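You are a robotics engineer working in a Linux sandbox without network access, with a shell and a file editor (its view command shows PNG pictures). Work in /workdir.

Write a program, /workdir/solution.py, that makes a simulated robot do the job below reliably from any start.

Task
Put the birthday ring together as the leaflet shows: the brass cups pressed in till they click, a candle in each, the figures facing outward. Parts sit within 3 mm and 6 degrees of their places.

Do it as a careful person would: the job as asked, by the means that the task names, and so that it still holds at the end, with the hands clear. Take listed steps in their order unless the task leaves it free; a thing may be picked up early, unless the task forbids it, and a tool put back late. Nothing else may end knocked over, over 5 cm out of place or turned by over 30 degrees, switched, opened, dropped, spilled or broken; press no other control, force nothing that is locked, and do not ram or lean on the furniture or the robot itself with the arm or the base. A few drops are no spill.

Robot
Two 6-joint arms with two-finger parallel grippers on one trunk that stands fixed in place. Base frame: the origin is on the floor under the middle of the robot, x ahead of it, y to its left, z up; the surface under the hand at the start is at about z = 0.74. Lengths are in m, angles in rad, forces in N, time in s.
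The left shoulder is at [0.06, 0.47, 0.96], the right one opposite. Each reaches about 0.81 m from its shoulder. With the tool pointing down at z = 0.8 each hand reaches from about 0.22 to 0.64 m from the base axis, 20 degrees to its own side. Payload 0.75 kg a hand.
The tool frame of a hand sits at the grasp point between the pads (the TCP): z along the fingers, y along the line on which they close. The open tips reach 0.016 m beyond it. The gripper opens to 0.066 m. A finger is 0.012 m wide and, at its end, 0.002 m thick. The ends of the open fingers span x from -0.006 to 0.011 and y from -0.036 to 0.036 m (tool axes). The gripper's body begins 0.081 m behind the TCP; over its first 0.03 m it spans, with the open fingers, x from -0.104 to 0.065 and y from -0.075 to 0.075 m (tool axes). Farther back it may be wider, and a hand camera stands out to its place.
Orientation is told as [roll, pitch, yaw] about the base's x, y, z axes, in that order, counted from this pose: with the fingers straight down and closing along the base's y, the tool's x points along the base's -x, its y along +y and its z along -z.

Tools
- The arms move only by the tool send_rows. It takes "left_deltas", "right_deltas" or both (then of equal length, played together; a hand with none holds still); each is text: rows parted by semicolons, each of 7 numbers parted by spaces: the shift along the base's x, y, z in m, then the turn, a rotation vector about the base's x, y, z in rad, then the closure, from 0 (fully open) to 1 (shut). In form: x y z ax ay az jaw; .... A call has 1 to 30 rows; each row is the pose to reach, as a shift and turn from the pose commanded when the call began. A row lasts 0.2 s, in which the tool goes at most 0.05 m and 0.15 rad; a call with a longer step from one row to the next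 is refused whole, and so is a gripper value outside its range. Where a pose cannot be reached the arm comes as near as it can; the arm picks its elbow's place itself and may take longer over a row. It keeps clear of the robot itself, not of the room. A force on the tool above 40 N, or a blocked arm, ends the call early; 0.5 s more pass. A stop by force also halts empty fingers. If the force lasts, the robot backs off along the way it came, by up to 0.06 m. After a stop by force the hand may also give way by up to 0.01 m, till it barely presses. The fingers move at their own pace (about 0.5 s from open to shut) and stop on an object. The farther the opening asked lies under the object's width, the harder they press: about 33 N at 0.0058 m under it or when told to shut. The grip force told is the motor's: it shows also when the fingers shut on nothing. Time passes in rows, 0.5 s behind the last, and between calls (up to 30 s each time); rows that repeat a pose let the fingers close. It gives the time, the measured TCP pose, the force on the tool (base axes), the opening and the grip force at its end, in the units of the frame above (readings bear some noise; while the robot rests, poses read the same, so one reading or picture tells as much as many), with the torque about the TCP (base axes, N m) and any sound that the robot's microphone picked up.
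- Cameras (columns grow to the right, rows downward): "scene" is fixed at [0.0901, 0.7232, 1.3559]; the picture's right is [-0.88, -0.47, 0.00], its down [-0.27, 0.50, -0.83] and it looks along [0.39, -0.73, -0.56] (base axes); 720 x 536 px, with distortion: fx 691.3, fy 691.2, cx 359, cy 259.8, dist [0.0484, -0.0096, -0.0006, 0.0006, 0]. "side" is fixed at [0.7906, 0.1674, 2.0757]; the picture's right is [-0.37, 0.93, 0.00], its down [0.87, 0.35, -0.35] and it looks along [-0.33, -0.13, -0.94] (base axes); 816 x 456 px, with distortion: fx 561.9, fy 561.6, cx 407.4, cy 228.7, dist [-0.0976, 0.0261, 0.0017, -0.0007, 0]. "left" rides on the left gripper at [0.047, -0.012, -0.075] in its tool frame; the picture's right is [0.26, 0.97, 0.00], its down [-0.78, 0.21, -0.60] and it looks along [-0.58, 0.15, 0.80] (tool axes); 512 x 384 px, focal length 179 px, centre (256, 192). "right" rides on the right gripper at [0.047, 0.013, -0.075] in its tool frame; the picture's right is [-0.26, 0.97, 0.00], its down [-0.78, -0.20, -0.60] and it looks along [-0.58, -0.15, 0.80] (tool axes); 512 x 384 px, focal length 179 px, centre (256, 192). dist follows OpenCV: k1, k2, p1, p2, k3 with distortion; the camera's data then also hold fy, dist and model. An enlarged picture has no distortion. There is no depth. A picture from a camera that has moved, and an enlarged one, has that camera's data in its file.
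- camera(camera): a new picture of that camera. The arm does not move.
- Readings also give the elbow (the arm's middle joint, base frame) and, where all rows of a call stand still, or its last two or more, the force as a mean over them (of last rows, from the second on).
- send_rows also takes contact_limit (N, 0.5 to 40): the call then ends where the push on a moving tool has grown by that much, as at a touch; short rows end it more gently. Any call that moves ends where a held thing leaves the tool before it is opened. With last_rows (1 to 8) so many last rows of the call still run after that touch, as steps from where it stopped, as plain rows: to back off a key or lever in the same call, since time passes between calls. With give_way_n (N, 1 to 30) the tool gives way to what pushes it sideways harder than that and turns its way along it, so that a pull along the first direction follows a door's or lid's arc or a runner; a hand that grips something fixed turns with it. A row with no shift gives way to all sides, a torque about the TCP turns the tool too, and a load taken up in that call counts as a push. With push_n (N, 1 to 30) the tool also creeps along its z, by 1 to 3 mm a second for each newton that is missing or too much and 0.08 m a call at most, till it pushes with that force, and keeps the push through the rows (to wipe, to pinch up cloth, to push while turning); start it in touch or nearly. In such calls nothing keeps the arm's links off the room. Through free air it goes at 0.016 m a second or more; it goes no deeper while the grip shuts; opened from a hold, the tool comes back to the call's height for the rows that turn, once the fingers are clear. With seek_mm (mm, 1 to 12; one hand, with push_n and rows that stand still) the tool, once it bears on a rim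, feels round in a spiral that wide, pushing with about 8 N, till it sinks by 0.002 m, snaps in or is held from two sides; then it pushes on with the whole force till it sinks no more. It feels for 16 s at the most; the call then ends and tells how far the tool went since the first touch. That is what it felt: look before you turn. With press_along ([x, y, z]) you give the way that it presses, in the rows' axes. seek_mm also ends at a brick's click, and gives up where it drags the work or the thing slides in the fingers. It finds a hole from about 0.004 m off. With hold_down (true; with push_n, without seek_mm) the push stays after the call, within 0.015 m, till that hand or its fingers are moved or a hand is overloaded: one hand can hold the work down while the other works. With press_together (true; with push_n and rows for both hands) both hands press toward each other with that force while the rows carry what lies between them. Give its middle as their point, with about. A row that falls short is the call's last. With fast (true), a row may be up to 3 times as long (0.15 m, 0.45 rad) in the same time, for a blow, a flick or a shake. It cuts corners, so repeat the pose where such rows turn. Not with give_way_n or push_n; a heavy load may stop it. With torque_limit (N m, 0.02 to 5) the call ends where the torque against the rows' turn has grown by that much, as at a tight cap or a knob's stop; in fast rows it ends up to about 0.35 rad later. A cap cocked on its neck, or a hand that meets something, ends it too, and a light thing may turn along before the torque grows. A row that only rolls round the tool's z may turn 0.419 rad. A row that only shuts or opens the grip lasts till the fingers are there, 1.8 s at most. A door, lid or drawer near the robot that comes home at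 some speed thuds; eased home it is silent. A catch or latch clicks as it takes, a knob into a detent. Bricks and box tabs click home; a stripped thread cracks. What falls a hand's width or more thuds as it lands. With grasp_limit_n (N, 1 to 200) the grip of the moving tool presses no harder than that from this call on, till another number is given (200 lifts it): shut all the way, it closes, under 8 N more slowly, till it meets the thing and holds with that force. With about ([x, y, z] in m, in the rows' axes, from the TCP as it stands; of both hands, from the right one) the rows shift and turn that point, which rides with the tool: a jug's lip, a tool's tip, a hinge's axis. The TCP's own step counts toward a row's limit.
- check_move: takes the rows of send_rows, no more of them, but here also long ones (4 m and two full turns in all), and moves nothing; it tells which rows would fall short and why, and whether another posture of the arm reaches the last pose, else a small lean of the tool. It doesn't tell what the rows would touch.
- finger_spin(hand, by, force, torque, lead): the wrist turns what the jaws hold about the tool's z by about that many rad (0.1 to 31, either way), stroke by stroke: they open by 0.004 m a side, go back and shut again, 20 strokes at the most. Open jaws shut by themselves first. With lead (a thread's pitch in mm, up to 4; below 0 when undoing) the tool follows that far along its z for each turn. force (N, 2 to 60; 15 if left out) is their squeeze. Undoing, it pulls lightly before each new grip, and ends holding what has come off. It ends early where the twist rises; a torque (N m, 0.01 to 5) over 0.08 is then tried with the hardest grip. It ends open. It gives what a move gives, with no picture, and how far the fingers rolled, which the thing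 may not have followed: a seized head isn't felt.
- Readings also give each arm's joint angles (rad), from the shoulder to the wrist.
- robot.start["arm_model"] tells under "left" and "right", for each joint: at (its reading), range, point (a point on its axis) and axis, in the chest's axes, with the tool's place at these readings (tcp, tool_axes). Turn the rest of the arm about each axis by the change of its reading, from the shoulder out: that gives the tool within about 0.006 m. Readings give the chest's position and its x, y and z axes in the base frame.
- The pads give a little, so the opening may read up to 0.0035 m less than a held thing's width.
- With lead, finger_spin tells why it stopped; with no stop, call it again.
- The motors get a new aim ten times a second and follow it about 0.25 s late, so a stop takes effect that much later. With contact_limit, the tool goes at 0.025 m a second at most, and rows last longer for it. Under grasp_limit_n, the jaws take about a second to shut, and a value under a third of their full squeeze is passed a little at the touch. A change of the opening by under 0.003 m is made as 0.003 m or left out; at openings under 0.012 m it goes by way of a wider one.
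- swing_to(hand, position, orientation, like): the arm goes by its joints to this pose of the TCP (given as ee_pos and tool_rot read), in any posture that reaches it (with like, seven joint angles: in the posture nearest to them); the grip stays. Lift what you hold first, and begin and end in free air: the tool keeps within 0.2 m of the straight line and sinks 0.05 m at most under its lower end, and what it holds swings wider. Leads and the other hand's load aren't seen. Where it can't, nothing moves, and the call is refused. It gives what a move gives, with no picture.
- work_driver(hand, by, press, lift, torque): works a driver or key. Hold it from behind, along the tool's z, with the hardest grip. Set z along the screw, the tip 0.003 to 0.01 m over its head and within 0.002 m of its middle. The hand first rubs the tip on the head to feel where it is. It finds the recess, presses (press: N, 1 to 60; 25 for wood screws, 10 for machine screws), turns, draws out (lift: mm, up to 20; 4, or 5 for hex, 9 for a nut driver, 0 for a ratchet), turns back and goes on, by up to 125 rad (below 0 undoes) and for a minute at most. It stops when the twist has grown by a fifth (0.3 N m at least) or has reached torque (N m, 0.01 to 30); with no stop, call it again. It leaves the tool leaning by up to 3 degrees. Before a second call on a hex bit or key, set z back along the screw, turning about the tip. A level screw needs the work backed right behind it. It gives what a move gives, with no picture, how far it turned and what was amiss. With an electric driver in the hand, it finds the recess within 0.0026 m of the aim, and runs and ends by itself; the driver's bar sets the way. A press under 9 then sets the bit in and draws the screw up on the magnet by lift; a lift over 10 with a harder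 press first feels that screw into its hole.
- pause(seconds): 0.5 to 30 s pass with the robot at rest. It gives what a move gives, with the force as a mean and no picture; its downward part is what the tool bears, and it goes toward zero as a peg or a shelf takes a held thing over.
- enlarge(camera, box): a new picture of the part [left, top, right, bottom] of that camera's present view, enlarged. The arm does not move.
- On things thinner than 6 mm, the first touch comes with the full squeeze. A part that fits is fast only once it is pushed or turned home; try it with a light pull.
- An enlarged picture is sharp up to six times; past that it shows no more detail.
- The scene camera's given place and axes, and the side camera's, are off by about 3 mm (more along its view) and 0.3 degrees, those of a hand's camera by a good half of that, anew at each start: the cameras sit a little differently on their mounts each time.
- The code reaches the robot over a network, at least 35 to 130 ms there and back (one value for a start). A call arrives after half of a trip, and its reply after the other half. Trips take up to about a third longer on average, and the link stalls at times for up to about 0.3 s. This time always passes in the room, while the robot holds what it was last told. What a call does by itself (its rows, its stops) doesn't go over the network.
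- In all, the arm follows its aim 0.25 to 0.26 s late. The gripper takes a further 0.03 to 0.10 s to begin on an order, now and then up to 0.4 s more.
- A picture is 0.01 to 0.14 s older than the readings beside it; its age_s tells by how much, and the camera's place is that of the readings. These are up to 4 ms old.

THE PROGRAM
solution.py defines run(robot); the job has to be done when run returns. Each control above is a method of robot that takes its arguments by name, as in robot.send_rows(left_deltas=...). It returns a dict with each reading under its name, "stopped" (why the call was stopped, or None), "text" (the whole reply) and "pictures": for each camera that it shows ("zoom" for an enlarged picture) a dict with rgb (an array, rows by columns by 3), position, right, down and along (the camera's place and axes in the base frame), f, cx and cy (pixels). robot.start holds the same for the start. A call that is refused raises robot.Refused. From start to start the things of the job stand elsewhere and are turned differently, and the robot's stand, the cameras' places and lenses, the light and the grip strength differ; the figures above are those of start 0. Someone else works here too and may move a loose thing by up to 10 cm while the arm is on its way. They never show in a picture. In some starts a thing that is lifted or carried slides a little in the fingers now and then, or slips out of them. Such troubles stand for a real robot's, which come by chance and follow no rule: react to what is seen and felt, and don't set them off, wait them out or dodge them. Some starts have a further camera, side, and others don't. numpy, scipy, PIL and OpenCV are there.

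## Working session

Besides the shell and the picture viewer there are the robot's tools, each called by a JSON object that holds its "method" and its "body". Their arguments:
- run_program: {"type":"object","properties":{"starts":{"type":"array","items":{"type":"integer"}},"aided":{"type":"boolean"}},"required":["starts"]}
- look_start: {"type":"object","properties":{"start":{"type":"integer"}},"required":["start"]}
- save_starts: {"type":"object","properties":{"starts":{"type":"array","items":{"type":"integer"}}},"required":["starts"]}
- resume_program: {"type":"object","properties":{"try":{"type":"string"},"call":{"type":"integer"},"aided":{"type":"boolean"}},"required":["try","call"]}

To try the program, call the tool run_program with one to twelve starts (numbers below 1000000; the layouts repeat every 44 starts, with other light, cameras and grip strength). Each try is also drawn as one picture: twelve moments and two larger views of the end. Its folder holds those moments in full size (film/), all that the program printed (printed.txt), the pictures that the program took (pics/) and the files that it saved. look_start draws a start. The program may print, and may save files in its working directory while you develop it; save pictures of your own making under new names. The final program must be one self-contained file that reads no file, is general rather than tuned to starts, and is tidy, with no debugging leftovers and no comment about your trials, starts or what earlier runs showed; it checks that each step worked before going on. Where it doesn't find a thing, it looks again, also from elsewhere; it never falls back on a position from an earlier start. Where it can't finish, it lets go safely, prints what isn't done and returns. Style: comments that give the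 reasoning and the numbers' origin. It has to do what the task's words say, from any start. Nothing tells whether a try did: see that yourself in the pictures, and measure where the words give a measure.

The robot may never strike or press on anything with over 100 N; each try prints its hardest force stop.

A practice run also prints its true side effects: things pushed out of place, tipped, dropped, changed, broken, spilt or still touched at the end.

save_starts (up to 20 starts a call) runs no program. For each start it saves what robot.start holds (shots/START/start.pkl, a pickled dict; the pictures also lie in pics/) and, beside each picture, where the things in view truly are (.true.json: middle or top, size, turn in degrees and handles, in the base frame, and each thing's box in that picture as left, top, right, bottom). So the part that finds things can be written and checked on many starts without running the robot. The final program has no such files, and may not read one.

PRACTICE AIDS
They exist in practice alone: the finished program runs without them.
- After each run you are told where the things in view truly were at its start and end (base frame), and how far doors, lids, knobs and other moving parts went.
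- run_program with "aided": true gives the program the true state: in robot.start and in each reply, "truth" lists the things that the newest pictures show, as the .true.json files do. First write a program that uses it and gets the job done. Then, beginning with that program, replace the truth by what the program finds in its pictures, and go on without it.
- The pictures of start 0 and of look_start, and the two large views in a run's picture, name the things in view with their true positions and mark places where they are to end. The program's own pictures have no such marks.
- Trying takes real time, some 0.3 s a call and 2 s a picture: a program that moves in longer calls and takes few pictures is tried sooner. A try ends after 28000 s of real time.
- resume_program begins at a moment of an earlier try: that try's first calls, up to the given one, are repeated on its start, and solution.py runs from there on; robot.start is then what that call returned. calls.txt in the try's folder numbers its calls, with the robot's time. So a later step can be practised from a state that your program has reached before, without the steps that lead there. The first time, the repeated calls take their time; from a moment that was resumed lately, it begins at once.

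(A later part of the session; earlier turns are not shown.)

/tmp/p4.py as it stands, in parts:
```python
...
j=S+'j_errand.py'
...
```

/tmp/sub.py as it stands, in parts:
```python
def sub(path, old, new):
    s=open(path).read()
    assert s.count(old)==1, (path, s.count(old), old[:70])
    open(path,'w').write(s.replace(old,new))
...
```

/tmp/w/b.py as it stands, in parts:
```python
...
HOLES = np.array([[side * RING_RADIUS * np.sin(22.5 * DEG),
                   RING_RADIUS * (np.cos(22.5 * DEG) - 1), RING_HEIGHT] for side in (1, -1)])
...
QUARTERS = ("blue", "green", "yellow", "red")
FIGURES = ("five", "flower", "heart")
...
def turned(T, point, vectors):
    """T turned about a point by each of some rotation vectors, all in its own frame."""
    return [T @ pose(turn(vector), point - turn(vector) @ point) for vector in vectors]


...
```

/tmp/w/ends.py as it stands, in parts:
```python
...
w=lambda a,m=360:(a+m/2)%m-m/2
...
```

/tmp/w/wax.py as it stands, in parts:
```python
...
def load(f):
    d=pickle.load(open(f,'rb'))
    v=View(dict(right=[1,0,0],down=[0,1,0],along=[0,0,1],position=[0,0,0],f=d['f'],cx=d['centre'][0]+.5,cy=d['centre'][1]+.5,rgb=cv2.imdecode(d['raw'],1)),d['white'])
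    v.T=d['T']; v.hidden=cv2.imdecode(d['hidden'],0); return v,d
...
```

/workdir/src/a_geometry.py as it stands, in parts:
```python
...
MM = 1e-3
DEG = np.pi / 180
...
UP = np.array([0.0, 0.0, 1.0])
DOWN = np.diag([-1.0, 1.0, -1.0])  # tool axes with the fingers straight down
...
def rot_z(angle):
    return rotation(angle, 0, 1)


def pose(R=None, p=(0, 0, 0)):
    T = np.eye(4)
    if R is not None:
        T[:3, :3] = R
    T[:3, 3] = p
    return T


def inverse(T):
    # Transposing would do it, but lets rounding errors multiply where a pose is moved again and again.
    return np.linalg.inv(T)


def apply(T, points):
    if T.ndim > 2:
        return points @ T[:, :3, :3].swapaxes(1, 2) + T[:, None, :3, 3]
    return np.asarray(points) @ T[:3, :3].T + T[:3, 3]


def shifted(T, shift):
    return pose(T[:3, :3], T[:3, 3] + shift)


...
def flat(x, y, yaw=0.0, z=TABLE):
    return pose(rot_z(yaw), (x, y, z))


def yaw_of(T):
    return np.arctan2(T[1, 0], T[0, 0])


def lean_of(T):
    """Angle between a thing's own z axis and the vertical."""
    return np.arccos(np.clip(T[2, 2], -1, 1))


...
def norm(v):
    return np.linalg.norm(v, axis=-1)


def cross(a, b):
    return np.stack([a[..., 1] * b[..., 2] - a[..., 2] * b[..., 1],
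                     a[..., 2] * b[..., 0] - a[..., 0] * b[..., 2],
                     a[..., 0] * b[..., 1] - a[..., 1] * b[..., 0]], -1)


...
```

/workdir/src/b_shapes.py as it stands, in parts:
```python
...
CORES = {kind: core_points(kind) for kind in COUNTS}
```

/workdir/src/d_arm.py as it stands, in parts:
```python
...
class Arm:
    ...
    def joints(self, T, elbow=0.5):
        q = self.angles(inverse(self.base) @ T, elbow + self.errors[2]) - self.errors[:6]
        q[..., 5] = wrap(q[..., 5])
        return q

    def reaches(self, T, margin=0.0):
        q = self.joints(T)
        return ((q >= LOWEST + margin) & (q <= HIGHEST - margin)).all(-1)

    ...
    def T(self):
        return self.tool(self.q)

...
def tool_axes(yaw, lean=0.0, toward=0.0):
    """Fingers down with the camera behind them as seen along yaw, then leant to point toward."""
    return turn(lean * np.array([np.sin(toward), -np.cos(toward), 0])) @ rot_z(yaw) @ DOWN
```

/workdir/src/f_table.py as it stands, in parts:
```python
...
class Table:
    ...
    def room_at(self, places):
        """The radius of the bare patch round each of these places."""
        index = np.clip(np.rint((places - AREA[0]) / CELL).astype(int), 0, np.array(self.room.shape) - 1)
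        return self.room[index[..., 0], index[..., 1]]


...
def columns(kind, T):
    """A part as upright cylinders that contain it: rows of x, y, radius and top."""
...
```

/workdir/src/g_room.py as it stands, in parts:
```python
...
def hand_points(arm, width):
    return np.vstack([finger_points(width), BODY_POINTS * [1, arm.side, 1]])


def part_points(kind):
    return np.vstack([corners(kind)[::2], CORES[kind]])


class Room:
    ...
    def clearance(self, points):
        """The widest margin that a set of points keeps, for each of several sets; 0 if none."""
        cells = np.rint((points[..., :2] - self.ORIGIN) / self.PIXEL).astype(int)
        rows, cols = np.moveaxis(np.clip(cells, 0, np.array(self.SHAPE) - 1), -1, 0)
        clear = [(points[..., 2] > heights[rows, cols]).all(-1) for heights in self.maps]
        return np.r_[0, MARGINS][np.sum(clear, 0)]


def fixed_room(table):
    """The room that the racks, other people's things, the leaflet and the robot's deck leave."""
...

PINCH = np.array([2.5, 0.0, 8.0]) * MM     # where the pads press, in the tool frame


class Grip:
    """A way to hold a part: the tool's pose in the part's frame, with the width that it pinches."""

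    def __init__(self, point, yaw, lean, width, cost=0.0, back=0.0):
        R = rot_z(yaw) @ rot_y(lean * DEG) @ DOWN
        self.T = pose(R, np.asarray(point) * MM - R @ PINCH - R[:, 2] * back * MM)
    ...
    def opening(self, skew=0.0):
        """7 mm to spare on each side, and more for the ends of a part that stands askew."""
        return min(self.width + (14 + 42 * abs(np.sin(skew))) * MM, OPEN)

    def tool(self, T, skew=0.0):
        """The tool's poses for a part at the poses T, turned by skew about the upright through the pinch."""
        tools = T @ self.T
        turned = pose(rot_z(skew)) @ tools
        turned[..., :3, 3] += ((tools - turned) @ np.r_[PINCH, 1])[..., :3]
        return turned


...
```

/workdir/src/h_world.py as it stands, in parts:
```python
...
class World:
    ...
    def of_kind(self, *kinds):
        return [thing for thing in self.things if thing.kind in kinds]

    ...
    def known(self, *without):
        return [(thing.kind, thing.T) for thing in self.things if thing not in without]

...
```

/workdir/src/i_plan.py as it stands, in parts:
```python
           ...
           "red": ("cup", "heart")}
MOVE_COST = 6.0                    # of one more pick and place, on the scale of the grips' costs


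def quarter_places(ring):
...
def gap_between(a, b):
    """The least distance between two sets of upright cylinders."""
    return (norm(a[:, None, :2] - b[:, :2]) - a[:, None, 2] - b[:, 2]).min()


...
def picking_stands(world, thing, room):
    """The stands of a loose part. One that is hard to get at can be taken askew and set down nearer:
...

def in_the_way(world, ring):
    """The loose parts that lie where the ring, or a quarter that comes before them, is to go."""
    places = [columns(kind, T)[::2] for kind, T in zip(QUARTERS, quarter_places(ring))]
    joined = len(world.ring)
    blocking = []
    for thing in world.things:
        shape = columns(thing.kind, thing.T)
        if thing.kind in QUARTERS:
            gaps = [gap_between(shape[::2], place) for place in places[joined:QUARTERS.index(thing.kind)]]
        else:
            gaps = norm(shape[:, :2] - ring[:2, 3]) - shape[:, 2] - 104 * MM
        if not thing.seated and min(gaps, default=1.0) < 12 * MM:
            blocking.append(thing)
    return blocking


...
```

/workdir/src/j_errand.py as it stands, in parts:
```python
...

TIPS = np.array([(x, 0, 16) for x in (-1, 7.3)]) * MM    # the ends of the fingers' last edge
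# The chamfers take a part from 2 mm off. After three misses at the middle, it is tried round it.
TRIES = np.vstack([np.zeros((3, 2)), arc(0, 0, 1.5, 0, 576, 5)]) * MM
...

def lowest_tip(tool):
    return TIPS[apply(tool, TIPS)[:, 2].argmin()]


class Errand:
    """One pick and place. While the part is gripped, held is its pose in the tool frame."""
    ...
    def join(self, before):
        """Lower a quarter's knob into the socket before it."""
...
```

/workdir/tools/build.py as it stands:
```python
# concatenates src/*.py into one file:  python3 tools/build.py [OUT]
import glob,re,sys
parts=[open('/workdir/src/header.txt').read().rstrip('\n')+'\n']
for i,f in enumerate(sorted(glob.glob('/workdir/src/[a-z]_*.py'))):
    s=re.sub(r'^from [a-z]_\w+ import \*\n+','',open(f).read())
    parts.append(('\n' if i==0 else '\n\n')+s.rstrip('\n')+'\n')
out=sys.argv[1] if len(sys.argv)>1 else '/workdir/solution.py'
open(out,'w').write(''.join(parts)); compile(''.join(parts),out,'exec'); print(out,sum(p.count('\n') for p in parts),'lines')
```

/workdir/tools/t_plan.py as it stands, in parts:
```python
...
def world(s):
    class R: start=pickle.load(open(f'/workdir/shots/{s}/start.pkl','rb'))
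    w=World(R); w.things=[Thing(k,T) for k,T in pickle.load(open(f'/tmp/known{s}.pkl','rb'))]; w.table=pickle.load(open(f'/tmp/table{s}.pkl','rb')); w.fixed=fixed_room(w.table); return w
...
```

```bash
cd /workdir; ls runs/042_start24/*.pkl | grep j | sort -V | head -3; cat > /tmp/w/q1.py <<'E'
import sys,pickle,glob,re
sys.path[:0]=['/workdir/src','/workdir/tools']
from k_job import *
np.set_printoptions(precision=2,suppress=True,linewidth=200)
f=sorted(glob.glob('/workdir/runs/042_start24/j*.pkl'),key=lambda s:int(re.findall(r'j(\d+)',s)[-1]))[0]
job=pickle.load(open(f,'rb')); w=job.world; w.fixed=fixed_room(w.table)
th=w.of_kind('green')[0]; print(th.T[:3,3],yaw_of(th.T)/DEG, apply(th.T,CORES['green'].mean(0)))
print('leaflet',w.table.leaflet)
arm=w.arms[1]
for yaw in (-108,):
    th.T=flat(0.707,0.215,yaw*DEG)
    room=w.room(th)
    print('dist',norm(th.T[:2,3]-arm.shoulder[:2]), np.arctan2(*(th.T[:2,3]-arm.shoulder[:2])[::-1])/DEG)
    for s in picking_stands(w,th,room): print(s.skew/DEG,s.costs.min(1))
    for at in (0,14,-14,28,-28,36,-36):
      for y in (0,np.pi):
        out=[]
        for lean in (32,-32,40,-40,48,-48,54,-54):
            g=Grip((82*np.sin(at*DEG),82*np.cos(at*DEG)-82,11.5),y-at*DEG,lean,44); T=g.tool(th.T[None])[0]; q=arm.joints(T,0.2)
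            pts=apply(T,hand_points(arm,g.opening()))
            if q[2]>.3: out.append('l%d el %.2f cl %.0f'%(lean,q[2],room.clearance(pts)*1e3))
        print(at,round(y),' | '.join(out))
E
python3 /tmp/w/q1.py; grep -n "def flat" -A6 src/*.py; grep -n "KNOB\b *=\|SOCKET *=\|HOLES *=\|RING_[A-Z]* *=" -A1 src/b_shapes.py
```

```text
runs/042_start24/j64.pkl
runs/042_start24/j81.pkl
runs/042_start24/j101.pkl
[0.62 0.18 0.74] -106.9746921995664 [0.62 0.17 0.75]
leaflet [[ 0.02  0.5  -0.87  0.69]
 [-1.    0.01 -0.02 -0.09]
 [ 0.    0.87  0.5   0.74]
 [ 0.    0.    0.    1.  ]]
dist 0.6954379914845032 -21.510725782575566
0.0 [inf inf]
5.0 [inf inf]
-5.0 [inf inf]
9.0 [inf inf]
-9.0 [inf inf]
14.0 [inf inf]
-14.0 [inf inf]
25.0 [inf inf]
-25.0 [inf inf]
0 0 
0 3 
14 0 
14 3 
-14 0 
-14 3 
28 0 
28 3 
-28 0 
-28 3 
36 0 
36 3 
-36 0 l-54 el 0.37 cl 0
-36 3 l54 el 0.39 cl 0
src/a_geometry.py:85:def flat(x, y, yaw=0.0, z=TABLE):
src/a_geometry.py-86-    return pose(rot_z(yaw), (x, y, z))
src/a_geometry.py-87-
src/a_geometry.py-88-
src/a_geometry.py-89-def yaw_of(T):
src/a_geometry.py-90-    return np.arctan2(T[1, 0], T[0, 0])
src/a_geometry.py-91-
51:RING_RADIUS = 82 * MM              # the circle through the holes; the ring is 44 mm wide
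52:RING_HEIGHT = 18 * MM
53:HOLES = np.array([[side * RING_RADIUS * np.sin(22.5 * DEG),
54-                   RING_RADIUS * (np.cos(22.5 * DEG) - 1), RING_HEIGHT] for side in (1, -1)])
--
58:KNOB = (rot_z(45 * DEG) @ [82, -9, 0] - [0, 82, 0]) * MM
59:SOCKET = apply(NEXT_QUARTER, KNOB)
60-
```

View /workdir/runs/061_start684/film

```text
3.4M	/workdir/runs/061_start684/film
288K	/workdir/runs/061_start684/film/00_0s.png
280K	/workdir/runs/061_start684/film/01_41s.png
280K	/workdir/runs/061_start684/film/02_83s.png
280K	/workdir/runs/061_start684/film/03_135s.png
280K	/workdir/runs/061_start684/film/04_201s.png
280K	/workdir/runs/061_start684/film/05_286s.png
280K	/workdir/runs/061_start684/film/06_436s.png
280K	/workdir/runs/061_start684/film/07_647s.png
280K	/workdir/runs/061_start684/film/08_918s.png
284K	/workdir/runs/061_start684/film/09_1109s.png
280K	/workdir/runs/061_start684/film/10_1299s.png
288K	/workdir/runs/061_start684/film/11_1488s.png
```

```bash
cd /workdir; cat > /tmp/w/worlds.py <<'E'
import sys,pickle,glob,re
sys.path[:0]=['/workdir/src','/workdir/tools']
from k_job import *
def first_pkls():
    out={}
    for d in sorted(glob.glob('/workdir/runs/0[3-6]*_start*')):
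        s=int(d.split('start')[1]); js=sorted(int(re.findall(r'j(\d+)',f)[-1]) for f in glob.glob(d+'/j*.pkl'))
        if js and js[0]<110: out[s%44]=f'{d}/j{js[0]}.pkl'
    return out
def load(f):
    job=pickle.load(open(f,'rb')); w=job.world; w.fixed=fixed_room(w.table); return job
E
cat > /tmp/w/q2.py <<'E'
from worlds import *
import time
P=first_pkls(); print(len(P), [i for i in range(44) if i not in P])
rng=np.random.default_rng(0)
part=int(sys.argv[1]); tot={}
for L in sorted(P)[part::2]:
    job=load(P[L]); w=job.world; res=[]
    for th in w.things:
        if th.kind=='candle': continue
        T0=th.T; room=w.room(th); others=np.vstack([columns(*p) for p in w.known(th)])
        n=bad=0; ex=[]
        for a in np.arange(0,360,45)*DEG:
            T=shifted(T0,np.array([np.cos(a),np.sin(a),0])*0.1)
            shape=columns(th.kind,T)
            if (w.table.room_at(shape[:,:2])-shape[:,2]).min()<0.005 or gap_between(shape,others)<0.01: continue
            th.T=T; n+=1
            ok=any(np.isfinite(s.costs.min()) for s in picking_stands(w,th,w.fixed))
            if not ok: bad+=1; ex.append('(%.2f %.2f d%.3f)'%(T[0,3],T[1,3],min(norm(T[:2,3]-x.shoulder[:2]) for x in w.arms)))
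        th.T=T0; k='quarter' if th.kind in QUARTERS else 'figure' if th.kind in FIGURES else th.kind
        tot[k]=tot.get(k,0)+np.array([n,bad])
        if bad: res.append(f'{th.kind} {bad}/{n} '+' '.join(ex))
    print(L,'; '.join(res),flush=True)
print(tot)
E
cd /tmp/w; nproc; (timeout 560 python3 q2.py 0 > q2a.txt 2>&1 &) ; timeout 560 python3 q2.py 1 > q2b.txt 2>&1; sleep 5; cat q2a.txt q2b.txt | cut -c1-260
```

```text
2
44 []
0 
2 
4 
6 
8 cup 1/2 (0.77 -0.18 d0.768)
10 heart 1/2 (0.80 -0.34 d0.747)
12 
14 
16 
18 five 1/1 (0.79 -0.17 d0.791)
20 cup 1/3 (0.73 -0.19 d0.726)
22 cup 2/5 (0.16 -0.35 d0.154) (0.16 -0.50 d0.103)
24 green 1/3 (0.69 0.25 d0.673)
26 cup 2/3 (0.78 -0.22 d0.767) (0.75 -0.29 d0.718)
28 
30 
32 
34 
36 
38 
40 
42 five 1/3 (0.79 -0.26 d0.765)
{'quarter': array([143,   1]), 'figure': array([215,   3]), 'cup': array([372,   6])}
44 []
1 
3 
5 five 1/2 (0.75 -0.21 d0.739)
7 blue 1/2 (0.62 -0.00 d0.729); green 1/1 (0.67 0.25 d0.645)
9 cup 2/5 (0.78 -0.20 d0.769) (0.78 -0.34 d0.733)
11 
13 
15 cup 1/3 (0.75 -0.19 d0.739)
17 
19 
21 
23 cup 1/4 (0.74 -0.21 d0.730)
25 flower 1/3 (0.78 -0.37 d0.723)
27 
29 
31 flower 2/5 (0.79 -0.37 d0.739) (0.76 -0.30 d0.722)
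33 
35 
37 
39 heart 1/3 (0.78 -0.25 d0.751)
41 
43 
{'quarter': array([145,   2]), 'figure': array([220,   5]), 'cup': array([379,   4])}
```

```bash
cd /workdir; cat tools/sub.py; sed -n 1,119p src/a_geometry.py | grep -n "^def \|^[A-Z_]* *=" ; grep -n "def turned" -A8 src/*.py; cat src/header.txt; grep -n "CORES *=" -B1 -A6 src/*.py | head -30
```

```text
def sub(path, old, new):
    s=open(path).read()
    assert s.count(old)==1, (path, s.count(old), old[:70])
    open(path,'w').write(s.replace(old,new))
def between(path, start, end, new):
    s=open(path).read()
    assert s.count(start)==1, (path, s.count(start), start[:70])
    a=s.index(start); b=s.index(end,a+1) if end else len(s)
    open(path,'w').write(s[:a]+new+s[b:])
9:MM = 1e-3
10:DEG = np.pi / 180
11:TABLE = 0.74                       # height of the table top, as the task gives it
12:UP = np.array([0.0, 0.0, 1.0])
13:DOWN = np.diag([-1.0, 1.0, -1.0])  # tool axes with the fingers straight down
18:def turn(vector):
23:def turn_vector(R):
32:def rotation(angle, i, j):
40:def rot_x(angle):
44:def rot_y(angle):
48:def rot_z(angle):
52:def pose(R=None, p=(0, 0, 0)):
60:def inverse(T):
65:def apply(T, points):
71:def shifted(T, shift):
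75:def nudged(T, step):
80:def difference(T, origin):
85:def flat(x, y, yaw=0.0, z=TABLE):
89:def yaw_of(T):
93:def lean_of(T):
98:def wrap(angle):
102:def unit(v):
106:def norm(v):
110:def cross(a, b):
116:def aligning(a, b):
src/e_finding.py:97:def turned(T, point, vectors):
src/e_finding.py-98-    """T turned about a point by each of some rotation vectors, all in its own frame."""
src/e_finding.py-99-    return [T @ pose(turn(vector), point - turn(vector) @ point) for vector in vectors]
src/e_finding.py-100-
src/e_finding.py-101-
src/e_finding.py-102-def tiltings(step, most):
src/e_finding.py-103-    """Rotation vectors that tip the z axis every way, about step apart and up to most."""
src/e_finding.py-104-    return [np.r_[axis, 0] for angle in np.arange(step, most + step / 2, step)
src/e_finding.py-105-            for axis in arc(0, 0, angle, 0, 360, int(2 * np.pi * np.sin(angle) / step) + 2)[1:]]
"""Puts the birthday ring together: four quarters, five cups, five candles and three figures.

The hands' own cameras do all the seeing. A first tour over the table finds the parts and shows how
far each arm truly lies from its readings. Then the leaflet's steps are done in their order, each as
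look, pick, look, place and look again; whatever has moved, slid or dropped is searched for anew.
"""
src/b_shapes.py-183-COUNTS = dict.fromkeys(QUARTERS + FIGURES, 1) | {"cup": 5, "candle": 5}
src/b_shapes.py:184:CORES = {kind: core_points(kind) for kind in COUNTS}
```

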